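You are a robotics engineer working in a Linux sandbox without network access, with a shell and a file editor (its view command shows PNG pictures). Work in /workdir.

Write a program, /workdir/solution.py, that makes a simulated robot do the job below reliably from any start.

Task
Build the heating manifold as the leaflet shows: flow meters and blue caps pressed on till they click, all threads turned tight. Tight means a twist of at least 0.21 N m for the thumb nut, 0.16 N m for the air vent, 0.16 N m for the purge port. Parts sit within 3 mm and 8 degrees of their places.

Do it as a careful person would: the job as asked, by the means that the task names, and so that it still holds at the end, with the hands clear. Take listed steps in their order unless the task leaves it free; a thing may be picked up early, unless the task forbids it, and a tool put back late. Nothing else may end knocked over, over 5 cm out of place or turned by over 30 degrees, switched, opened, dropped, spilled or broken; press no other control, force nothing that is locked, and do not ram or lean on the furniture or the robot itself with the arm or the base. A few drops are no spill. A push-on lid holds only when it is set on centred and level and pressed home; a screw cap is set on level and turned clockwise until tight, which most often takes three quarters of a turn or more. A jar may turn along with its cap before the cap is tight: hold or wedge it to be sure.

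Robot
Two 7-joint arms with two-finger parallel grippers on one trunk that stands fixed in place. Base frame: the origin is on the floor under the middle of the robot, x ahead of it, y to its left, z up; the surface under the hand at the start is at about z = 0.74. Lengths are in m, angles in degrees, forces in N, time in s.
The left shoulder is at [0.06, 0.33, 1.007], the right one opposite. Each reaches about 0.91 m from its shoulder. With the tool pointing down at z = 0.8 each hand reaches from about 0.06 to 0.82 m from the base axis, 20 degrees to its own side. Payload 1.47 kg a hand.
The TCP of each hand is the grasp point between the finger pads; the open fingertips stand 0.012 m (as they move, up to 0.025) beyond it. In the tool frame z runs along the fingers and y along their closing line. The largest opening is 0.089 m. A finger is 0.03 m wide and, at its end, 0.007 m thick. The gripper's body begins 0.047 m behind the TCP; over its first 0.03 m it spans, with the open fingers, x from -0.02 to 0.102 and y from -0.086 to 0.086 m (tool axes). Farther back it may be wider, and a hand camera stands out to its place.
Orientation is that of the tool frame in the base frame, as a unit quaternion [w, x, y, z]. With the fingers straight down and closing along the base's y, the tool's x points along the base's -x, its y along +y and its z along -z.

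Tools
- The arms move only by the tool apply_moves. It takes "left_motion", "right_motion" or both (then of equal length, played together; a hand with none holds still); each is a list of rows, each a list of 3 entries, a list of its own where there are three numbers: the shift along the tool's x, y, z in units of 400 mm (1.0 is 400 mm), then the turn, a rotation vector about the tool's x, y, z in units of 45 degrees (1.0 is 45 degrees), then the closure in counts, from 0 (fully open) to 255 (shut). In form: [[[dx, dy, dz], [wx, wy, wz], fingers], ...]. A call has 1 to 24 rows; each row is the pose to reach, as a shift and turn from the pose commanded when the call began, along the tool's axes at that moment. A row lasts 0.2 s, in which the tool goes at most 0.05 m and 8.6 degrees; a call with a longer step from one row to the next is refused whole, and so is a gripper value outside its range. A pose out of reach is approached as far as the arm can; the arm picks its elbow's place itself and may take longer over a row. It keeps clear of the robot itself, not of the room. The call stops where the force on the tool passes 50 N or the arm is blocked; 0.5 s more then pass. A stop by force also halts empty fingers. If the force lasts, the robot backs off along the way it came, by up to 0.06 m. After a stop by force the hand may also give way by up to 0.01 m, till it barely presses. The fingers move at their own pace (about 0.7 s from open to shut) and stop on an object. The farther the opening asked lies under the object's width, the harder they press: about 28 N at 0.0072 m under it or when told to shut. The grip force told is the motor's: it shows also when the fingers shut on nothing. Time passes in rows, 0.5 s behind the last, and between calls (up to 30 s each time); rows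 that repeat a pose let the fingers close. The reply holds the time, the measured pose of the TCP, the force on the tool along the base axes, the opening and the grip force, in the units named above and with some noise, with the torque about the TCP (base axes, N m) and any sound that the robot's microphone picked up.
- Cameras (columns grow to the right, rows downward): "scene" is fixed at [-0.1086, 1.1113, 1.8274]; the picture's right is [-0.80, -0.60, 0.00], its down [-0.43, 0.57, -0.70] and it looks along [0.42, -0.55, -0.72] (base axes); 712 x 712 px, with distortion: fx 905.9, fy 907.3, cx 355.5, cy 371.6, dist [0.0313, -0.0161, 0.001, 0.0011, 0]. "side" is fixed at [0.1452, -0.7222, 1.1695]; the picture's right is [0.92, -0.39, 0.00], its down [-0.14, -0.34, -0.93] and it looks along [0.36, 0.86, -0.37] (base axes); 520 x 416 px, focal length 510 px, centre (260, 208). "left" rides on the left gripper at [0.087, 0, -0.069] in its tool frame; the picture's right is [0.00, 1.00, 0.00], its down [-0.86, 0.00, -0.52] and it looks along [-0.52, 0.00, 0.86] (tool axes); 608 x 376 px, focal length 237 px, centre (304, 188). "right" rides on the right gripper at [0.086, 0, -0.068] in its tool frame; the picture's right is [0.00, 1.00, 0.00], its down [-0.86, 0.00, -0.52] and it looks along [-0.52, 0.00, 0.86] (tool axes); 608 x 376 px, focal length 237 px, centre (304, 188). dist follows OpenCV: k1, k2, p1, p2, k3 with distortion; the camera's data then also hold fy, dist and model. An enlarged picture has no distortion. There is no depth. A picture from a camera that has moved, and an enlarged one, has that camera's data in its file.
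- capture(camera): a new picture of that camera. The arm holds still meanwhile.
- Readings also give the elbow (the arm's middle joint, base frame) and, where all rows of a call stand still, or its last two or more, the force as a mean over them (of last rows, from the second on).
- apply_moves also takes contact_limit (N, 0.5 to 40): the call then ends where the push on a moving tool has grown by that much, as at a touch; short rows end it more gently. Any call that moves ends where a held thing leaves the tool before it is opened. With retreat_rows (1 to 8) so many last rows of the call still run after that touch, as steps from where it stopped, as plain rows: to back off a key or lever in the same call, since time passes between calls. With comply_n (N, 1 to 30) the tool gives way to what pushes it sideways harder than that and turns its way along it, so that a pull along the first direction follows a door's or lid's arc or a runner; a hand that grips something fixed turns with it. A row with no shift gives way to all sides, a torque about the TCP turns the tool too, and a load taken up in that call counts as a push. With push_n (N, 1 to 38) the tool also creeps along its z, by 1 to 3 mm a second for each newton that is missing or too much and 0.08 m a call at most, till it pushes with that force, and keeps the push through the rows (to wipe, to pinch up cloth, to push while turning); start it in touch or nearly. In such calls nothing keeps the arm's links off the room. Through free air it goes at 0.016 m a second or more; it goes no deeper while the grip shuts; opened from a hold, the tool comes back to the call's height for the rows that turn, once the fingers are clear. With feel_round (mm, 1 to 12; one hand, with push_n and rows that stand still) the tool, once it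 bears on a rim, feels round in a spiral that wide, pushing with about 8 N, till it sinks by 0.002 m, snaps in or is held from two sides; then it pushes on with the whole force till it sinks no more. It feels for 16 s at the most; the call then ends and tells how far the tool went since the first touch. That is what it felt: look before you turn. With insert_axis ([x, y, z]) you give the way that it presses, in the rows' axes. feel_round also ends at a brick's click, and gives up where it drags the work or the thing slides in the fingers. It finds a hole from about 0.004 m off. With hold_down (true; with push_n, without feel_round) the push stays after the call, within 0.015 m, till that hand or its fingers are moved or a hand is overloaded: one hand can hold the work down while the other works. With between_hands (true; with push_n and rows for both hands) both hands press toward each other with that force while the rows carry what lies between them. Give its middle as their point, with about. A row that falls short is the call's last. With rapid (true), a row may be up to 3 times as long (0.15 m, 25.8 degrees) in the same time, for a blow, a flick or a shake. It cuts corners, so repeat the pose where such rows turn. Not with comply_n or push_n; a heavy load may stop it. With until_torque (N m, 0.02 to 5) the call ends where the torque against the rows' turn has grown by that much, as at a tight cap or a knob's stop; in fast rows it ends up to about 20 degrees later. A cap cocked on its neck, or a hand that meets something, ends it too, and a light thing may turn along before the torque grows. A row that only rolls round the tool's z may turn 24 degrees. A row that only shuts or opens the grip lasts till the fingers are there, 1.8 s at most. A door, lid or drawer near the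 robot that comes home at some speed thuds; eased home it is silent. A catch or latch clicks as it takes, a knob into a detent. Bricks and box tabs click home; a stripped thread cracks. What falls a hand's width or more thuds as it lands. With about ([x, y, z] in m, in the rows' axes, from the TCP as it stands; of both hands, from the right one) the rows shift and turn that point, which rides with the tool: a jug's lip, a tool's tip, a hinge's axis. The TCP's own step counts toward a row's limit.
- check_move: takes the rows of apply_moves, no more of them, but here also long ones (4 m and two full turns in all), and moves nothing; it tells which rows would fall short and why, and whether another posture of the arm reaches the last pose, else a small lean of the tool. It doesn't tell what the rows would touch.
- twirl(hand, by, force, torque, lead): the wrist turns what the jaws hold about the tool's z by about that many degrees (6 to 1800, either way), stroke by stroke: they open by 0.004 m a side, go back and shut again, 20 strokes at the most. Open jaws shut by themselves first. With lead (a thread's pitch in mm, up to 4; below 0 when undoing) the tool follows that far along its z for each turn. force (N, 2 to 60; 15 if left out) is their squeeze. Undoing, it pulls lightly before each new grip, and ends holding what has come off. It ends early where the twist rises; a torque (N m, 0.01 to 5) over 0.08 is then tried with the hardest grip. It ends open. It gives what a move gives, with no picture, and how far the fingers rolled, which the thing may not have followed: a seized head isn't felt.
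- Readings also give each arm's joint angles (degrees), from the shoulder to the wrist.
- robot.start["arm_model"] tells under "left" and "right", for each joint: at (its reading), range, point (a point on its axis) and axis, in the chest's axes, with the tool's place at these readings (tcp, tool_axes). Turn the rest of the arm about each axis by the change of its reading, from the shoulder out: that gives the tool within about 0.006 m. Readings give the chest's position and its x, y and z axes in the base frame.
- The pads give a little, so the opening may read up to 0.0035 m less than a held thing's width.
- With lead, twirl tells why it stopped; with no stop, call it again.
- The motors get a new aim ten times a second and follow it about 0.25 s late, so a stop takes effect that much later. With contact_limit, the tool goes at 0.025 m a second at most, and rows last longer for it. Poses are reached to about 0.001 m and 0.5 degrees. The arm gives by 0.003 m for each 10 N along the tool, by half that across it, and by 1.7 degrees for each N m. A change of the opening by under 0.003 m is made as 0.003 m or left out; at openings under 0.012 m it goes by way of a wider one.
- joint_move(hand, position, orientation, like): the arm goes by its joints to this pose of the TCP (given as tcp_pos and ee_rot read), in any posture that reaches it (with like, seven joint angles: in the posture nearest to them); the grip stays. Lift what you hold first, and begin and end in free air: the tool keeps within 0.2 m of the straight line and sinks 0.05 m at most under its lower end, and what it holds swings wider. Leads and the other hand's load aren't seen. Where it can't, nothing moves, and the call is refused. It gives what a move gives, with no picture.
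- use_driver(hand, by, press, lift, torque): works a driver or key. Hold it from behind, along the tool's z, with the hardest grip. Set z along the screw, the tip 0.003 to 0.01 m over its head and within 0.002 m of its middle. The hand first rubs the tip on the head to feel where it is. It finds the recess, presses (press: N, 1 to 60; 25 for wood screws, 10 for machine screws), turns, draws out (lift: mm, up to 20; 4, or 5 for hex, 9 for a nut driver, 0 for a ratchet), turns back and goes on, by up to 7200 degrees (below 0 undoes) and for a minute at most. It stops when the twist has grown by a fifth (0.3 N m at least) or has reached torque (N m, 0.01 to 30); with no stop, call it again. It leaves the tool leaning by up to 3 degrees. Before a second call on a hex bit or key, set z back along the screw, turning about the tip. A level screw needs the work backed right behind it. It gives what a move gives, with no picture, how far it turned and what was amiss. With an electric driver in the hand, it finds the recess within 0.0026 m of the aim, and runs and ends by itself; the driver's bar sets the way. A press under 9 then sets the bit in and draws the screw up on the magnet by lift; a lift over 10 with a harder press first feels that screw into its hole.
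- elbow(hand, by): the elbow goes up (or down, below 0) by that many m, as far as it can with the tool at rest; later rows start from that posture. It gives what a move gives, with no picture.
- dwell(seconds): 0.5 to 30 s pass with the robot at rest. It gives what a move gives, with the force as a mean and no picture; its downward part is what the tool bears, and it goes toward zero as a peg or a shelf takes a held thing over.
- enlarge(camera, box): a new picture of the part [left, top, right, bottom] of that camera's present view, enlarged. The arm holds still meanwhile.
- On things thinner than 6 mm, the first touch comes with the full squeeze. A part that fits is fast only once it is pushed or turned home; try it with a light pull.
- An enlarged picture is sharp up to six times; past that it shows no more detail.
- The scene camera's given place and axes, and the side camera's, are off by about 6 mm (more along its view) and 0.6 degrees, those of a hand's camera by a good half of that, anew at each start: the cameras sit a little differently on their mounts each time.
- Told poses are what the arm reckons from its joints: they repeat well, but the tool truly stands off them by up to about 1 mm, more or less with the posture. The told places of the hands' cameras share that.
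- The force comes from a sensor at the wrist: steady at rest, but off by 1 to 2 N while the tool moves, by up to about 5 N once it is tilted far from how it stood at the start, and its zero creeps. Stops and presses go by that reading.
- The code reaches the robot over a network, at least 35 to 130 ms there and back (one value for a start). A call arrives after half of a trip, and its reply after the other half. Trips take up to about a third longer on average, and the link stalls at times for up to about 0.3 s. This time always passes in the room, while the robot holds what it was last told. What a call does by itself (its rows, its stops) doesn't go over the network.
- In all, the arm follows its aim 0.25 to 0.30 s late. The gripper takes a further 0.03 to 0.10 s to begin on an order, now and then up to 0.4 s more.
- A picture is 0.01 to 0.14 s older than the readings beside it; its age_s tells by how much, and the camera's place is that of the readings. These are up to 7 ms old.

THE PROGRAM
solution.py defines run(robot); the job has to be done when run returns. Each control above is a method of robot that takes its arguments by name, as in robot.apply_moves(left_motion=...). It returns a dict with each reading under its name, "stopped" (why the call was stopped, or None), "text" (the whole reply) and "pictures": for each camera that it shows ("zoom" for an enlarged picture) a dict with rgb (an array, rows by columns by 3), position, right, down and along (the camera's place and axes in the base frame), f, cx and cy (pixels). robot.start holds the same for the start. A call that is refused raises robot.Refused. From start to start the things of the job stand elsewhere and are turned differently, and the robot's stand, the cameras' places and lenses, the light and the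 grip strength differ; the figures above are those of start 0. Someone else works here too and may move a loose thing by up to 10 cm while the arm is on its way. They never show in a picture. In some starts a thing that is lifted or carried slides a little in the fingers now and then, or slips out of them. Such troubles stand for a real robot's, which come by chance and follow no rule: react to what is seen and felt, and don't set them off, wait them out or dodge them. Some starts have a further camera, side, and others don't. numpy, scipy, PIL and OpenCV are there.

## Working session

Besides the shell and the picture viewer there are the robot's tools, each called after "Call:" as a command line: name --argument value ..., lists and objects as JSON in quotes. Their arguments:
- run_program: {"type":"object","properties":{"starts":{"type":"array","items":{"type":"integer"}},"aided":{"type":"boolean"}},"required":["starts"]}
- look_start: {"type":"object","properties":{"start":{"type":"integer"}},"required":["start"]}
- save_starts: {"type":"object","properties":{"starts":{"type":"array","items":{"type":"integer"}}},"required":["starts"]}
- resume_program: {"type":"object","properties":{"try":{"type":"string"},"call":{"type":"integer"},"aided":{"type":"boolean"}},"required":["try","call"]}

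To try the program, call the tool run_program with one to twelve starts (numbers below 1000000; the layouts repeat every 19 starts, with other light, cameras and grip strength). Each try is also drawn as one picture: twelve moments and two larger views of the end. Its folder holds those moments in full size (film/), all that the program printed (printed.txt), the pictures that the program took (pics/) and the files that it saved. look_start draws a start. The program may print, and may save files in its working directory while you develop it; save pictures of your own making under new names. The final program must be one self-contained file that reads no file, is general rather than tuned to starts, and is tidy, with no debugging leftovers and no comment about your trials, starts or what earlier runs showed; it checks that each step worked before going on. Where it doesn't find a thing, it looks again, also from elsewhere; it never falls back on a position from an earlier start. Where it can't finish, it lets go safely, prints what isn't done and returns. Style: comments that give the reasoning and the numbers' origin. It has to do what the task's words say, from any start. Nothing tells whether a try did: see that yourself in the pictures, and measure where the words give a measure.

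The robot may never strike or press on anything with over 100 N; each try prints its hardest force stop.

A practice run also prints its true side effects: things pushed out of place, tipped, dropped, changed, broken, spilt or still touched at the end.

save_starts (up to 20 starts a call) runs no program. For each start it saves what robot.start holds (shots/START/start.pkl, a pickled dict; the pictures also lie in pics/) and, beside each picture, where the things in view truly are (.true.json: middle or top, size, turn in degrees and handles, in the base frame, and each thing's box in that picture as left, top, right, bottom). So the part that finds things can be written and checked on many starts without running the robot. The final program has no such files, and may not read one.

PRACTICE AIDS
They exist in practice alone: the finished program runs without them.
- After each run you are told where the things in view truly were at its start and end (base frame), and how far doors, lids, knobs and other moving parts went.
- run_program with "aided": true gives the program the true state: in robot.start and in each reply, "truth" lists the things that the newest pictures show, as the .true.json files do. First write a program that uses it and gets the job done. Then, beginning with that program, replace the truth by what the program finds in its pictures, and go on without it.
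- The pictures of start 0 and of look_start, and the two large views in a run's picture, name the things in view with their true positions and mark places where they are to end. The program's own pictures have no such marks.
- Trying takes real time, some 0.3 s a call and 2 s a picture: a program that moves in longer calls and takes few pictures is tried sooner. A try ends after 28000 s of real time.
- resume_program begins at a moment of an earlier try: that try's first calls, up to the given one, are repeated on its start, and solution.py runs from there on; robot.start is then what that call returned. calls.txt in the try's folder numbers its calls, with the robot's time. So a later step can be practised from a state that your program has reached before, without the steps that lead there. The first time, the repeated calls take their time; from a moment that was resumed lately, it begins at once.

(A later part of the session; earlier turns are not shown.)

```bash
cd /workdir && ls && wc -l src/*.py && cat src/a_base.py src/b_shapes.py
```

```text
S.pkl
base.py
build.py
cal.pkl
cal0.npy
col.pkl
dev
ed.py
exp.py
fit0.py
found.pkl
lib.py
mont.py
off.py
pics
plot.py
runs
shots
show.py
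solution.py
src
start0
t1.py
t10.py
t11.py
t12.py
t13.py
t14.py
t15.py
t16.py
t17.py
t18.py
t19.py
t2.py
t20.py
t21.py
t22.py
t23.py
t3.py
t4.py
t5.py
t6.py
t7.py
t8.py
t9.py
v
x3.npy
   77 src/a_base.py
  181 src/b_shapes.py
  230 src/c_fit.py
  182 src/c_search.py
  148 src/d_hand.py
  213 src/e_plan.py
 1031 total
"""Builds the heating manifold that the leaflet shows.

Lengths are in mm, angles in degrees and forces in N.  The world frame is the
base frame with z counted from the table top.  A pose is a 4 x 4 matrix.
"""
from functools import cache, cached_property
from itertools import product
from typing import NamedTuple

import cv2
import numpy as np
from numpy.linalg import inv, norm
from scipy import ndimage
from scipy.spatial import ConvexHull
from scipy.spatial.transform import Rotation

TABLE = np.array([0.0, 0.0, 740.0])     # the world's origin in the base frame (task text)
UP = np.array([0.0, 0.0, 1.0])


class Trouble(Exception):
    """A step did not go as planned; the caller looks again and tries anew."""


# ------------------------------------------------------------------ geometry

def pose(at=(0, 0, 0), rotation=np.eye(3)):
    result = np.eye(4)
    result[:3, :3], result[:3, 3] = rotation, at
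    return result


def turn(x=0, y=0, z=0):
    """The pose that turns by this rotation vector."""
    return pose(rotation=Rotation.from_rotvec([x, y, z], degrees=True).as_matrix())


def shift(x=0, y=0, z=0):
    return pose((x, y, z))


def carry(frame, points):
    """Points given in a frame, expressed in that frame's parent."""
    return np.asarray(points) @ frame[:3, :3].T + frame[:3, 3]


def rotation_vector(frame):
    return Rotation.from_matrix(frame[:3, :3]).as_rotvec(degrees=True)


def heading(vector):
    return np.degrees(np.arctan2(vector[1], vector[0]))


def angle_between(a, b):
    return np.degrees(np.arctan2(norm(np.cross(a, b)), np.dot(a, b)))


def wrap(angle):
    return (angle + 180) % 360 - 180


def swing(a, b):
    """The shortest turn that takes direction a to direction b, as a rotation vector."""
    axis = np.cross(a, b)
    return axis / (norm(axis) + 1e-12) * angle_between(a, b)


def tool_pose(at, yaw, tilt=0):
    """Fingers down, the camera behind them as seen along yaw; tilt raises the camera."""
    return shift(*at) @ turn(z=yaw) @ turn(y=tilt + 180)


def lean_and_yaw(tool):
    """Splits a tool's orientation into its lean from straight down and its yaw."""
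    lean = swing(-UP, tool[:3, 2])
    return lean, heading(-(turn(*-lean) @ tool)[:3, 0])


# -------------------------------------------------------------------- shapes
# Every thing is a few convex solids.  Their sizes were measured in close pictures.

MATERIALS = ('table', 'brass', 'steel', 'red', 'blue', 'black', 'sheet', 'wood', 'paper', 'hole', 'unsure')


class Solid:
    def __init__(self, material, corners):
        self.material, self.corners = MATERIALS.index(material), np.array(corners, float)
        planes = ConvexHull(self.corners).equations
        self.planes = planes[np.unique(planes.round(3), axis=0, return_index=True)[1]]
        self.middle = (self.corners.min(0) + self.corners.max(0)) / 2
        self.radius = norm(self.corners - self.middle, axis=1).max()


def box(material, xs, ys, zs, at=np.eye(4)):
    return Solid(material, carry(at, [(x, y, z) for x in xs for y in ys for z in zs]))


def lathe(material, *profile, sides=24, at=np.eye(4)):
    """A solid of revolution from (radius, height) pairs; with six sides, a flat faces x."""
    angles = (np.arange(sides) + 0.5) * 2 * np.pi / sides
    return Solid(material, carry(at, [(r * np.cos(a), r * np.sin(a), z) for r, z in profile for a in angles]))


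def rod(material, radius, low, high, **options):
    return lathe(material, (radius, low), (radius, high), **options)


def hole(radius, height, at=np.eye(4)):
    """A hole shows as a dark disc on the face that it opens in."""
    return rod('hole', radius, height - 0.05, height + 0.05, at=at)


def cast(origin, rays, things):
    """For each ray: how far along it the first solid is, which one that is, and its material."""
    reach = np.full(len(rays), np.inf)
    struck, material = np.full(len(rays), None), np.zeros(len(rays), int)
    squares = (rays ** 2).sum(1)
    for thing in things:
        start, local = carry(inv(thing.pose), origin), rays @ thing.pose[:3, :3]
        for solid in thing.kind.solids:
            gap = solid.middle - start
            near = np.flatnonzero(gap @ gap - (local @ gap) ** 2 / squares < solid.radius ** 2)
            if not len(near):
                continue
            rate = local[near] @ solid.planes[:, :3].T + 1e-12
            meet = -(solid.planes[:, :3] @ start + solid.planes[:, 3]) / rate
            enter = np.where(rate < 0, meet, -np.inf).max(1)
            first = (enter > 0) & (enter < np.where(rate > 0, meet, np.inf).min(1)) & (enter < reach[near])
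            near = near[first]
            reach[near], struck[near], material[near] = enter[first], solid, solid.material
    return reach, struck, material


def grid(xs, ys):
    return np.stack(np.meshgrid(xs, ys, indexing='ij'), -1).reshape(-1, 2)


class Kind:
    """What all things of one name share.

    Round parts have their foot at the origin and their axis along z; long ones lie along y.
    rests names the ways that it can rest on the table, each as a turn about y.
    """

    def __init__(self, name, solids, count=1, long=False, **rests):
        self.name, self.solids, self.count, self.long = name, solids, count, long
        self.corners = np.vstack([solid.corners for solid in solids])
        self.low, self.high = self.corners.min(0), self.corners.max(0)
        self.middle = np.array([0, 0, (self.low[2] + self.high[2]) / 2])
        self.radius = norm(self.corners - self.middle, axis=1).max()
        self.rests = {}
        for rest, angle in dict(upright=0, **rests).items():
            turned = turn(y=angle) @ shift(*-self.middle)
            self.rests[rest] = shift(z=-carry(turned, self.corners)[:, 2].min()) @ turned


class Thing:
    def __init__(self, kind, at):
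        self.kind, self.pose = kind, at
        self.perched = False        # it rests on another thing

    @property
    def middle(self):
        return carry(self.pose, self.kind.middle)

    @property
    def axis(self):
        return self.pose[:3, 2]

    @property
    def corners(self):
        return carry(self.pose, self.kind.corners)

    def from_above(self, spacing):
        """Points of its upper surface in a square grid, with their materials."""
        low, high = self.corners.min(0), self.corners.max(0)
        spots = grid(*(np.arange(low[i] + (high[i] - low[i]) % spacing / 2, high[i], spacing) for i in (0, 1)))
        eye = self.middle + UP * 1e5
        rays = np.c_[spots, np.zeros(len(spots))] - eye
        reach, _, material = cast(eye, rays, [self])
        seen = np.isfinite(reach)
        return eye + rays[seen] * reach[seen, None], material[seen]


PORTS = (80, 30, -20, -78)      # along a bar from its middle, from the coloured end on
PORT_TOP = 30                   # over the bar's axis
BAR_SIDEWAYS, BAR_HEIGHT, STUD_OUT, STUD_TOP = 42.3, 32, 122.7, 74      # on the plate
BLOCK_HOLES, BLOCK_TOP = (-90, -30, 30, 90), 18.5


def bar_solids(colour, outward):
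    along = turn(x=-90) @ turn(z=90)
    solids = [Solid('steel', [(x * s, y, z * t) for x, z in ((16, 13.5), (15.3, 15.3), (13.5, 16))
                              for y in (-133, 133) for s in (-1, 1) for t in (-1, 1)]),
              box(colour, (-16.3, 16.3), (-107, 107), (-11, 11)),
              rod('brass', 20.8, 133, 147, sides=6, at=along), rod('brass', 20.8, -147, -133, sides=6, at=along),
              lathe(colour, (15, 147), (15, 165), (13, 167), at=along)]
    for y in PORTS:
        solids += [rod('brass', 14.8, 16, 20, at=shift(y=y)), rod('brass', 10.3, 20, PORT_TOP, at=shift(y=y)),
                   hole(7.1, PORT_TOP, shift(y=y))]
    for y in PORTS[:3]:
        outlet = shift(y=y) @ turn(y=90 * outward)
        solids += [rod('brass', 9.3, 16, 23, sides=6, at=outlet), rod(colour, 8, 23, 35, at=outlet)]
    return solids


def plate_solids():
    solids = [box('sheet', (-75, 75), (-150, 150), (0, 4.5))]
    for end in (shift(y=STUD_OUT), shift(y=-STUD_OUT)):
        solids += [box('steel', (-70, 70), (-10, 10), (4.5, 16), end), rod('steel', 3.8, 16, STUD_TOP, at=end)]
        solids += [box(colour, (side * inner, side * (inner + 5.9)), (-9, 9), (16, 33), end)
                   for colour, side in (('red', -1), ('blue', 1)) for inner in (18.8, 60)]
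    return solids


PLATE = Kind('back plate', plate_solids(), long=True)
BLOCK = Kind('wooden block', [box('wood', (-25, 25), (-120, 120), (0, BLOCK_TOP))]
             + [hole(6.9, BLOCK_TOP, shift(y=y)) for y in BLOCK_HOLES], 2, long=True)
LEAFLET = Kind('leaflet', [box('paper', (0, 2), (-210, 210), (0, 297), turn(y=30)),
                           box('unsure', (6, 230), (-210, 210), (0, 2))], long=True)
SUPPLY = Kind('supply bar', bar_solids('red', -1), long=True)
RETURN = Kind('return bar', bar_solids('blue', 1), long=True)
STRAP = Kind('clamp strap', [box('steel', (-10, 10), (-60, 60), (0, 10)), hole(5.5, 10)], 2, long=True)
NUT = Kind('thumb nut', [rod('brass', 9, 0, 4), rod('brass', 14.7, 4, 14), hole(4.5, 14)], 2)
METER = Kind('flow meter', [lathe('brass', (5, 0), (6, 1), (6, 12)), rod('brass', 11.8, 12, 20, sides=6),
                            rod('steel', 7.5, 20, 55), rod('black', 7.5, 55, 58)], 3, lying=94)
RING = Kind('lock ring', [rod('red', 12.7, 0, 12), rod('unsure', 8.2, 11.9, 12.1)], 3)
INSERT = Kind('valve insert', [lathe('brass', (5, 0), (6, 1), (6, 12)), lathe('brass', (9.4, 12), (9.4, 22), (8.4, 23)),
                               rod('steel', 2.5, 23, 28)], 3)
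CAP = Kind('valve cap', [lathe('blue', (15, 0), (15, 29), (13, 31))], 3)
PURGE = Kind('purge port', [rod('brass', 5.6, 0, 10), rod('steel', 9, 10, 19), rod('steel', 15, 19, 33, sides=6),
                            rod('black', 13, 33, 48)], lying=90)
VENT = Kind('air vent', [rod('brass', 5.7, 0, 10), rod('brass', 11, 10, 16, sides=6),
                         lathe('brass', (12, 16), (15, 19), (15, 54), (13, 56)), rod('red', 5, 56, 64)], lying=90)
KINDS = (PLATE, LEAFLET, SUPPLY, RETURN, BLOCK, STRAP, VENT, METER, PURGE, CAP, NUT, RING, INSERT)


def tongue(half_width, ys, zs, radius):
    """A plate with rounded corners, as the fingers are made of."""
    arc = np.linspace(0, np.pi / 2, 5)
    return Solid('black', [(side * (half_width - radius + radius * np.cos(a)), y, z)
                           for a in arc for side in (-1, 1) for y in ys
                           for z in (zs[1] - radius + radius * np.sin(a), zs[0] + radius - radius * np.sin(a))])


# A finger, from the middle of its pad's face at the height of its tip: pad, plate, rib and linkage.
FINGER = Kind('finger', [tongue(14.89, (0, 2.13), (-39.6, -1.59), 4.07), tongue(15.39, (2.13, 6.96), (-40, 0), 4.18),
                         tongue(7.37, (6, 13.93), (-50, -7.39), 7.36), box('unsure', (-17, 17), (1, 50), (-80, -37))])


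def fingertip(opening):
    """How far the tips stand beyond the TCP: they swing on links 55 mm long."""
    return 12 + np.sqrt(55 ** 2 - (opening / 2 - 8.98) ** 2) - 42.04


def fingers(tool, opening):
    return [Thing(FINGER, tool @ turn(z=side) @ shift(0, opening / 2, fingertip(opening))) for side in (0, 180)]
```

```bash
cd /workdir && cat src/c_fit.py
```

```text
# ------------------------------------------------------------------ pictures

# How each material shows, measured against the table's colour in the same picture: the mean and
# spread of log(red / green), log(blue / green) and log brightness.  Metal has shade and glare.
COLOURS = (
    ('table', (-0.005, 0.005, 0.0), (0.014, 0.022, 0.11)),
    ('table', (0.005, -0.005, -0.3), (0.016, 0.028, 0.17)),
    ('wood', (0.095, -0.05, 0.0), (0.028, 0.04, 0.13)),
    ('wood', (0.16, -0.16, -0.5), (0.035, 0.05, 0.3)),
    ('brass', (0.2, -0.62, -0.6), (0.055, 0.18, 0.25)),
    ('brass', (0.07, -0.39, -0.12), (0.06, 0.15, 0.2)),
    ('brass', (-0.1, 0.02, 0.27), (0.035, 0.15, 0.11)),
    ('steel', (-0.115, 0.25, 0.28), (0.027, 0.04, 0.12)),
    ('steel', (-0.08, 0.18, -0.2), (0.035, 0.055, 0.3)),
    ('sheet', (-0.105, 0.245, -0.52), (0.018, 0.028, 0.16)),
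    ('red', (0.75, 0.05, -1.0), (0.25, 0.1, 0.35)),
    ('blue', (-0.39, 0.72, -0.72), (0.14, 0.13, 0.33)),
    ('black', (-0.06, 0.17, -1.15), (0.045, 0.08, 0.35)),
    ('hole', (0.13, -0.25, -0.9), (0.11, 0.28, 0.43)),
    ('paper', (-0.085, 0.18, 0.09), (0.035, 0.04, 0.26)))
CLIPPED = 240


def tint(colours):
    logs = np.log(np.asarray(colours, np.float32) + 10)     # the 10 calms the grain of dark pixels
    return np.stack([logs[..., 0] - logs[..., 1], logs[..., 2] - logs[..., 1], logs[..., 1]], -1)


def table_tint(images):
    """The table's colour in a camera's pictures: the middle one of their tan pixels."""
    colours = np.vstack([image[::4, ::4].reshape(-1, 3) for image in images])
    tints = tint(colours)
    tan = (abs(tints - (0.15, -0.35, 5.2)) < (0.15, 0.17, 0.5)).all(1)
    return np.r_[np.median(tints[tan & (colours[:, 0] < CLIPPED), 0]), np.median(tints[tan, 1:], 0)]


class View:
    """A picture from a hand's camera, with how the hand stood."""

    def __init__(self, picture, hand):
        self.image = cv2.GaussianBlur(np.asarray(picture['rgb'], np.float32), (0, 0), 0.9)
        self.size = np.array(self.image.shape[1::-1])
        self.focal = picture['f']
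        self.centre = np.array([picture['cx'], picture['cy']]) - 0.5    # told from the pixel's corner
        self.hand, self.tool, self.opening = hand, hand.pose, hand.opening

    @property
    def camera(self):
        return self.tool @ self.hand.mount

    @property
    def fingers(self):
        return fingers(self.tool, self.opening)

    def project(self, points):
        """Pixels and depths of points."""
        local = carry(inv(self.camera), points)
        depth = np.maximum(local[..., 2], 1.0)
        return local[..., :2] / depth[..., None] * self.focal + self.centre, depth

    def inside(self, pixels, margin=0):
        return ((pixels >= margin) & (pixels <= self.size - 1 - margin)).all(-1)

    def cover(self, things, margin=0):
        """For each material, the pixels that solids of it cover, hidden or not."""
        masks = np.zeros((len(MATERIALS), *self.image.shape[:2]), np.uint8)
        for thing in things:
            for solid in thing.kind.solids:
                pixels, depth = self.project(carry(thing.pose, solid.corners))
                if depth.min() > 5:
                    hull = cv2.convexHull(pixels.astype(np.int32))
                    cv2.fillConvexPoly(masks[solid.material], hull, 1)
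                    cv2.polylines(masks[solid.material], [hull], True, 1, int(2 * margin * self.focal / depth.mean()) + 1)
        return masks

    @cached_property
    def likeness(self):
        """For each material, whether each pixel could show it (0 to 1): within 20 to 1 of the likeliest."""
        tints, clipped = tint(self.image) - np.float32(self.hand.table_tint), self.image[..., 0] > CLIPPED
        some = tints[::4, ::4]
        table = (norm(some[..., :2], axis=2) < 0.04) | (clipped[::4, ::4] & (abs(some[..., 1]) < 0.03))
        if table.mean() > 0.05:
            tints[..., 2] -= np.median(some[table, 2])      # each picture is exposed anew
        logs = np.full((len(MATERIALS), *tints.shape[:2]), -99, np.float32)
        for material, mean, spread in COLOURS:
            gaps = (tints - np.float32(mean)) / np.float32(spread)
            gaps[..., 0] *= ~clipped | (gaps[..., 0] > 0)       # a clipped pixel may be redder than it shows
            squares = (gaps ** 2).sum(2)
            index = MATERIALS.index(material)
            logs[index] = np.maximum(logs[index], -6.5 * np.log1p(squares / 10) - np.log(spread).sum())
        likeness = 1 / (1 + np.exp(np.minimum(logs.max(0) - logs - 3, 30)))
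        hole, paper = MATERIALS.index('hole'), MATERIALS.index('paper')
        likeness[hole] = np.maximum(likeness[hole], 0.5)                        # it may show what is under it
        likeness[paper] = np.maximum(likeness[paper], 0.5 * (1 - likeness[0]))  # it is printed in all colours
        return likeness

    def cast(self, pixels, things):
        camera = self.camera
        rays = np.c_[(pixels - self.centre) / self.focal, np.ones(len(pixels))] @ camera[:3, :3].T
        return cast(camera[:3, 3], rays, things)

    def outline(self, things, others):
        """Points along the things' visible edges between materials, their normals in the picture,
        and which of them border on the table."""
        points, normals, owners = [], [], []
        for thing in things:
            for solid in thing.kind.solids:
                if MATERIALS[solid.material] == 'unsure':
                    continue
                corners = carry(thing.pose, solid.corners)
                pixels, depth = self.project(corners)
                if depth.min() < 20 or (pixels.max(0) < 0).any() or (pixels.min(0) > self.size).any():
                    continue
                hull = cv2.convexHull(pixels.astype(np.float32), returnPoints=False)[:, 0]
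                after = np.roll(hull, -1)
                sides = pixels[after] - pixels[hull]
                lengths = norm(sides, axis=1) + 1e-9
                ends = np.cumsum(lengths)
                marks = np.arange(1, ends[-1], np.clip(ends[-1] / 40, 2, 6))
                side = np.searchsorted(ends, marks)
                left = ((ends[side] - marks) / lengths[side])[:, None]
                points.append(corners[hull[side]] * left + corners[after[side]] * (1 - left))
                normals.append((sides[:, ::-1] * [1, -1] / lengths[:, None])[side])
                owners += [solid] * len(marks)
        if not owners:
            return [], [], []
        points, normals, owners = np.vstack(points), np.vstack(normals), np.array(owners)
        pixels, depth = self.project(points)
        keep = self.inside(pixels, 4)
        points, normals, owners, pixels, depth = (a[keep] for a in (points, normals, owners, pixels, depth))
        _, struck, within = self.cast(pixels - 0.7 * normals, things + others)
        behind, _, without = self.cast(pixels + 1.5 * normals, things + others)
        keep = (struck == owners) & (behind > depth - 0.7) & (within != without) & (without != MATERIALS.index('unsure'))
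        return points[keep], normals[keep], without[keep] == 0

    def edges(self, pixels, normals, bordering, width):
        """Offsets along each normal, and how much of an edge lies at each (0 to 1).

        A change of colour counts more than one of brightness, which shadows also make.
        Where the table should begin, a line without its colour behind it is likely print.
        """
        offsets = np.arange(-width - 2, width + 2.01, 0.5)
        spots = (pixels[:, None] + offsets[:, None] * normals[:, None]).astype(np.float32)
        colours = cv2.remap(self.image, spots, None, cv2.INTER_CUBIC, borderMode=cv2.BORDER_REPLICATE)
        change, hue = colours[:, 2:] - colours[:, :-2], colours[:, 1:-1] + 10
        brighter = (change * hue).sum(2) / norm(hue, axis=2)
        step = np.sqrt(brighter ** 2 + 6 * np.maximum((change ** 2).sum(2) - brighter ** 2, 0))
        before, here, after = step[:, :-2], step[:, 1:-1], step[:, 2:]
        peak = (here >= before) & (here > after)
        between = 0.25 * (before - after) / np.where(peak, before - 2 * here + after, np.inf)
        strength = peak * here ** 2 / (here ** 2 + 10 ** 2)
        if self.hand.table_tint is not None and bordering.any():
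            table = cv2.remap(self.likeness[0], spots[bordering], None, cv2.INTER_LINEAR, borderMode=cv2.BORDER_REPLICATE)
            strength[bordering] *= 0.2 + 0.8 * ndimage.maximum_filter1d(table, 9, origin=-4)[:, 2:-2]
        return offsets[2:-2] + between, strength


def align(sights, frame, freedom, scales):
    """The rigid motion that lays outlines best on the pictures' edges.

    sights(motion) lists, for each picture, (view, the moved things, things that may hide them).
    The motion is about frame's origin; freedom is how far it likely goes along and about
    frame's axes.  Each outline point is drawn to the edges within a scale (mm) of it, from
    coarse to fine.  Also returns the share of the outline that found an edge.
    """
    stiffness = 1 / (np.array(freedom, float) ** 2 + 1e-8)
    total, support = np.zeros(6), 0.0
    motion = np.eye(4)
    for scale in scales:
        found = []
        for view, things, others in sights(motion):
            points, normals, bordering = view.outline(things, others)
            if len(points) < 5:
                continue
            pixels, depth = view.project(points)
            density = view.focal / depth
            blur = np.maximum(scale * density, 0.7)
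            offsets, strength = view.edges(pixels, normals, bordering, np.ceil(min(2.5 * blur.max(), 80)))
            slope = -((pixels - view.centre) * normals).sum(1) / view.focal
            push = (np.c_[normals, slope] * density[:, None]) @ view.camera[:3, :3].T @ frame[:3, :3]
            arm = carry(inv(frame), points) - total[:3]
            found.append((np.c_[push, np.radians(np.cross(arm, push))], offsets, strength, blur,
                          np.maximum(0.3 * density, 0.7)))
        if not found:
            return motion, 0.0
        step = np.zeros(6)
        for _ in range(12):
            matrix, pull, trusts = np.diag(stiffness), -stiffness * total, []
            for rates, offsets, strength, blur, noise in found:
                weights = strength * np.exp(-0.5 * ((offsets - (rates @ step)[:, None]) / blur[:, None]) ** 2)
                sums = weights.sum(1)
                trusts.append(sums / (sums + 0.15))
                weighted = rates * (trusts[-1] / noise ** 2)[:, None]
                matrix = matrix + weighted.T @ rates
                pull = pull + weighted.T @ ((weights * offsets).sum(1) / (sums + 1e-9))
            step = np.linalg.solve(matrix, pull)
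        total, support = total + step, np.concatenate(trusts).mean()
        motion = frame @ shift(*total[:3]) @ turn(*total[3:]) @ inv(frame)
    return motion, support


def fit(things, views, others, freedom, scales, frame=None):
    """Moves the things, as one body, to where the views show them; returns the support."""
    def sights(motion):
        moved = [Thing(thing.kind, motion @ thing.pose) for thing in things]
        return [(view, moved, list(others) + view.fingers) for view in views]

    motion, support = align(sights, shift(*things[0].middle) if frame is None else frame, freedom, scales)
    for thing in things:
        thing.pose = motion @ thing.pose
    return support


def calibrate(hand, views):
    """Corrects the camera's place on the hand so that the fingers stand where they show.

    It is told to within a few mm and some tenths of a degree (task text).
    """
    for view in views:
        view.tool = np.eye(4)

    def sights(motion):
        return [(view, [Thing(FINGER, motion @ finger.pose) for finger in view.fingers], []) for view in views]

    motion, support = align(sights, hand.mount, (3, 3, 4, 0.3, 0.3, 0.3), (4, 3, 2, 1, 0.5, 0.3))
    # Against parts at measured places, the fingers alone give a pitch that is 0.17 degrees short.
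    hand.mount = shift(z=25) @ turn(y=0.17) @ shift(z=-25) @ inv(motion) @ hand.mount
    return support
```

```bash
cd /workdir && cat src/c_search.py
```

```text
# ------------------------------------------------------------ finding things

def look_down(view, images, spots, height):
    """The values of the view's images at these spots of a level plane; zero outside the picture."""
    pixels, _ = view.project(np.concatenate([spots, np.full((*spots.shape[:2], 1), height)], 2))
    return [cv2.remap(image, np.clip(pixels, -9, 9999).astype(np.float32), None, cv2.INTER_LINEAR) for image in images]


def plan(area, cell):
    """The spots of a grid over an area, which is given by its lowest and highest x and y."""
    return np.stack(np.meshgrid(*(np.arange(*ends, cell) for ends in np.transpose(area)), indexing='ij'), -1)


def find_table(views):
    """The area of the table top, from the rows and columns in which its colour shows.

    The floor has that colour too, so the near end is put where the robot's own stand ends.
    """
    spots = plan([(400, -900), (1100, 1200)], 5)
    bare = sum(look_down(view, [(view.likeness[0] - 0.5) * ~view.cover(view.fingers, 2).any(0)], spots, 0)[0]
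               for view in views) > 0.1
    columns = np.flatnonzero(bare[:80].mean(0) > 0.75)
    rows = np.flatnonzero(bare[:, columns].mean(1) > 0.5)
    return np.array([(180, spots[0, columns[0], 1]), spots[rows[-1], columns[-1]]], float) + [(0, 10), (-35, -10)]


def unexplained(view, known):
    """For each pixel, how far the known things leave it open (0 to 1)."""
    masks = view.cover(known, 1.5)
    explained = (masks * view.likeness).max(0)
    printed = masks[[MATERIALS.index('paper'), MATERIALS.index('unsure')]].any(0)
    return cv2.erode(1 - explained, np.ones((2, 2))) * ~(printed | view.cover(view.fingers, 1).any(0))


def template(kind, rest, cell):
    """80 points of a resting thing's upper surface and 30 of the table round it, with their materials."""
    thing = Thing(kind, rest)
    points, materials = thing.from_above(cell)
    # Rare materials count for more, since they tell which way round a thing is.
    weights = np.bincount(materials)[materials] ** -0.5 * (materials != MATERIALS.index('unsure'))
    chosen = np.searchsorted(np.cumsum(weights), (np.arange(80) + 0.5) / 80 * weights.sum())
    rim = (thing.corners[:, None, :2] + 2 * cell * np.array([(1, 0), (0, 1), (-1, 0), (0, -1)])).reshape(-1, 2)
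    rim = rim[ConvexHull(rim).vertices]
    rim = np.vstack([rim, rim[0]])
    along = np.r_[0, np.cumsum(norm(np.diff(rim, axis=0), axis=1))]
    marks = np.arange(30) / 30 * along[-1]
    rim = np.c_[np.interp(marks, along, rim[:, 0]), np.interp(marks, along, rim[:, 1]), np.zeros(30)]
    return np.vstack([points[chosen], rim]), np.r_[materials[chosen], np.zeros(30, int)]


def suspects(kind, views, openness, area):
    """The poses at which the kind's template best matches the colours that the views show."""
    cell = float(np.clip(kind.radius / 25, 2.5, 6))
    spots, found = plan(area, cell), []

    @cache
    def layer(material, height):
        votes, weights = sum(np.array(look_down(view, [(view.likeness[material] - 0.5) * weight, weight], spots, height))
                             for view, weight in zip(views, openness))
        return 2 * votes / (weights + 0.2)

    for name, rest in kind.rests.items():
        points, materials = template(kind, rest, cell)
        keys, layers = np.unique(np.c_[materials, np.round(points[:, 2] / 2 / cell)].astype(int), axis=0, return_inverse=True)
        maps = np.array([layer(material, level * 2 * cell) for material, level in keys], np.float32)
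        rows, columns = np.nonzero(ndimage.maximum_filter(maps[1:].max(0), 5) > 0.3)
        border = int(abs(points).max() * 1.5 / cell) + 2
        maps = np.pad(maps, ((0, 0), (border, border), (border, border)))
        strides = np.array(maps.strides) // maps.itemsize
        starts = (rows + border) * strides[1] + columns + border
        yaws = (np.arange(-45, 46, 3) if kind is LEAFLET else np.arange(0, 360, 6) if kind.long
                else np.arange(0, 360, 15) if name == 'lying' else [0])
        scores = np.zeros((len(yaws), len(rows)), np.float32)
        for row, yaw in zip(scores, yaws):
            for offset in np.c_[layers, np.round(carry(turn(z=yaw), points)[:, :2] / cell)].astype(int) @ strides:
                row += maps.ravel()[starts + offset]
        best = scores.max(0) / len(points)
        for _ in range(kind.count + (2 if kind.long else 8)):
            if not (best > 0.2).any():
                break
            peak = best.argmax()
            at = spots[rows[peak], columns[peak]]
            found.append(Thing(kind, shift(*at) @ turn(z=yaws[scores[:, peak].argmax()]) @ rest))
            best[norm(spots[rows, columns] - at, axis=1) < np.clip(kind.radius, 20, 60)] = -1
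    return found


def neighbours(thing, others, gap=150):
    return [other for other in others if other is not thing
            and norm(other.middle - thing.middle) < other.kind.radius + thing.kind.radius + gap]


def agreement(thing, views, others):
    """How well the views' colours bear the thing out (0 to 1), and how much of it they show.

    It must have its own colours, other ones than the place would have without it, and end
    where it should: 2 to 6 mm outside its outline the surroundings show.
    """
    others = neighbours(thing, others)
    hits, counts, shown = np.zeros(3), np.zeros(3), 0
    for view in views:
        pixels, depth = view.project(thing.corners)
        if depth.min() < 10 or not view.inside(pixels).any():
            continue
        step = max(np.ptp(pixels, axis=0).max() / 50, 1)
        rim = np.ceil(max(6 * view.focal / depth.mean(), 5) / step)
        xs, ys = (np.arange(low, high, step) for low, high in zip(pixels.min(0) - rim * step, pixels.max(0) + rim * step))
        pixels = grid(xs, ys).round()
        reach, _, material = view.cast(pixels, [thing])
        before, _, behind = view.cast(pixels, others + view.fingers)
        apart = ndimage.distance_transform_edt(np.isinf(reach).reshape(len(xs), -1)).ravel()
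        on = np.isfinite(reach) & (material != MATERIALS.index('unsure'))
        front = on & (reach < before) & view.inside(pixels)
        around = (apart > rim / 3) & (apart <= rim) & (behind != MATERIALS.index('unsure')) & view.inside(pixels)
        shown += front.sum() / max(on.sum(), 1)
        for index, (part, expected) in enumerate(((front, material), (around, behind), (front, behind))):
            columns, rows = pixels[part].astype(int).T
            hits[index] += view.likeness[expected[part], rows, columns].sum()
            counts[index] += part.sum()
    own, surroundings, anyway = hits / np.maximum(counts, 1)
    return own * surroundings * min((1 - anyway) / 0.4, 1), shown


def settle(thing, views, others, play=6):
    """Fits a resting thing from at most about play mm off; returns the support.

    One that lies on another thing may also be higher or lower than thought, and slanted.
    """
    views = [view for view in views if view.inside(view.project(thing.corners)[0]).any()]
    scales = [scale for scale in (8, 4, 2, 1, 0.5) if scale <= play * 0.7]
    loose = 2 * thing.perched
    return fit([thing], views, neighbours(thing, others), (play, play, loose, loose, loose, play), scales)


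def perch(thing, others):
    """Raises a small thing onto whatever long thing is under its middle."""
    supports = [other for other in others if other.kind.long and other.kind is not LEAFLET]
    drop = cast(thing.middle * (1, 1, 0) + UP * 200, -UP[None], supports)[0][0]
    if np.isfinite(drop) and thing.kind.radius < 100:
        thing.pose, thing.perched = shift(z=200 - drop) @ thing.pose, True


def find(kinds, views, known, area):
    """Adds to known the things of these kinds that it lacks and the views show, the surest first.

    What is found explains its pixels away, so a further round may bring out more.
    """
    def wanted(kind):
        return sum(thing.kind is kind for thing in known) < kind.count

    kinds = [kind for kind in kinds if wanted(kind)]
    openness = [unexplained(view, known) for view in views] if kinds else []
    judged = []
    for kind in kinds:
        for thing in suspects(kind, views, openness, area):
            perch(thing, known)
            if agreement(thing, views, known)[0] > 0.15:
                support = settle(thing, views, known, 12 if kind.long else 6)
                colour, shown = agreement(thing, views, known)
                judged.append((colour * support * min(shown / min(0.6, 40 / kind.radius), 1), thing, colour, support, shown))
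    new = []
    for sureness, thing, *rest in sorted(judged, key=lambda pair: -pair[0]):
        thing.dbg=(sureness,*rest)
        # Real things mostly score 0.4 to 0.8, chance likenesses under 0.3; doubtful ones wait a round.
        if (sureness > (0.35 if new else SURE) and wanted(thing.kind)
                and not any(overlap(thing, other) for other in known)):
            known.append(thing)
            new.append(thing)
        elif not any(overlap(thing, other) for other in known): REJ.append(thing)
    return new + find(kinds, views, known, area) if new else []
SURE=.25
REJ=[]

def overlap(one, other):
    """Whether two things would take up the same room."""
    for thing, holder in ((one, other), (other, one)):
        middles = carry(inv(holder.pose) @ thing.pose, [solid.middle for solid in thing.kind.solids])
        if any((middles @ solid.planes[:, :3].T + solid.planes[:, 3]).max(1).min() < 2 for solid in holder.kind.solids):
            return True
    return False
```

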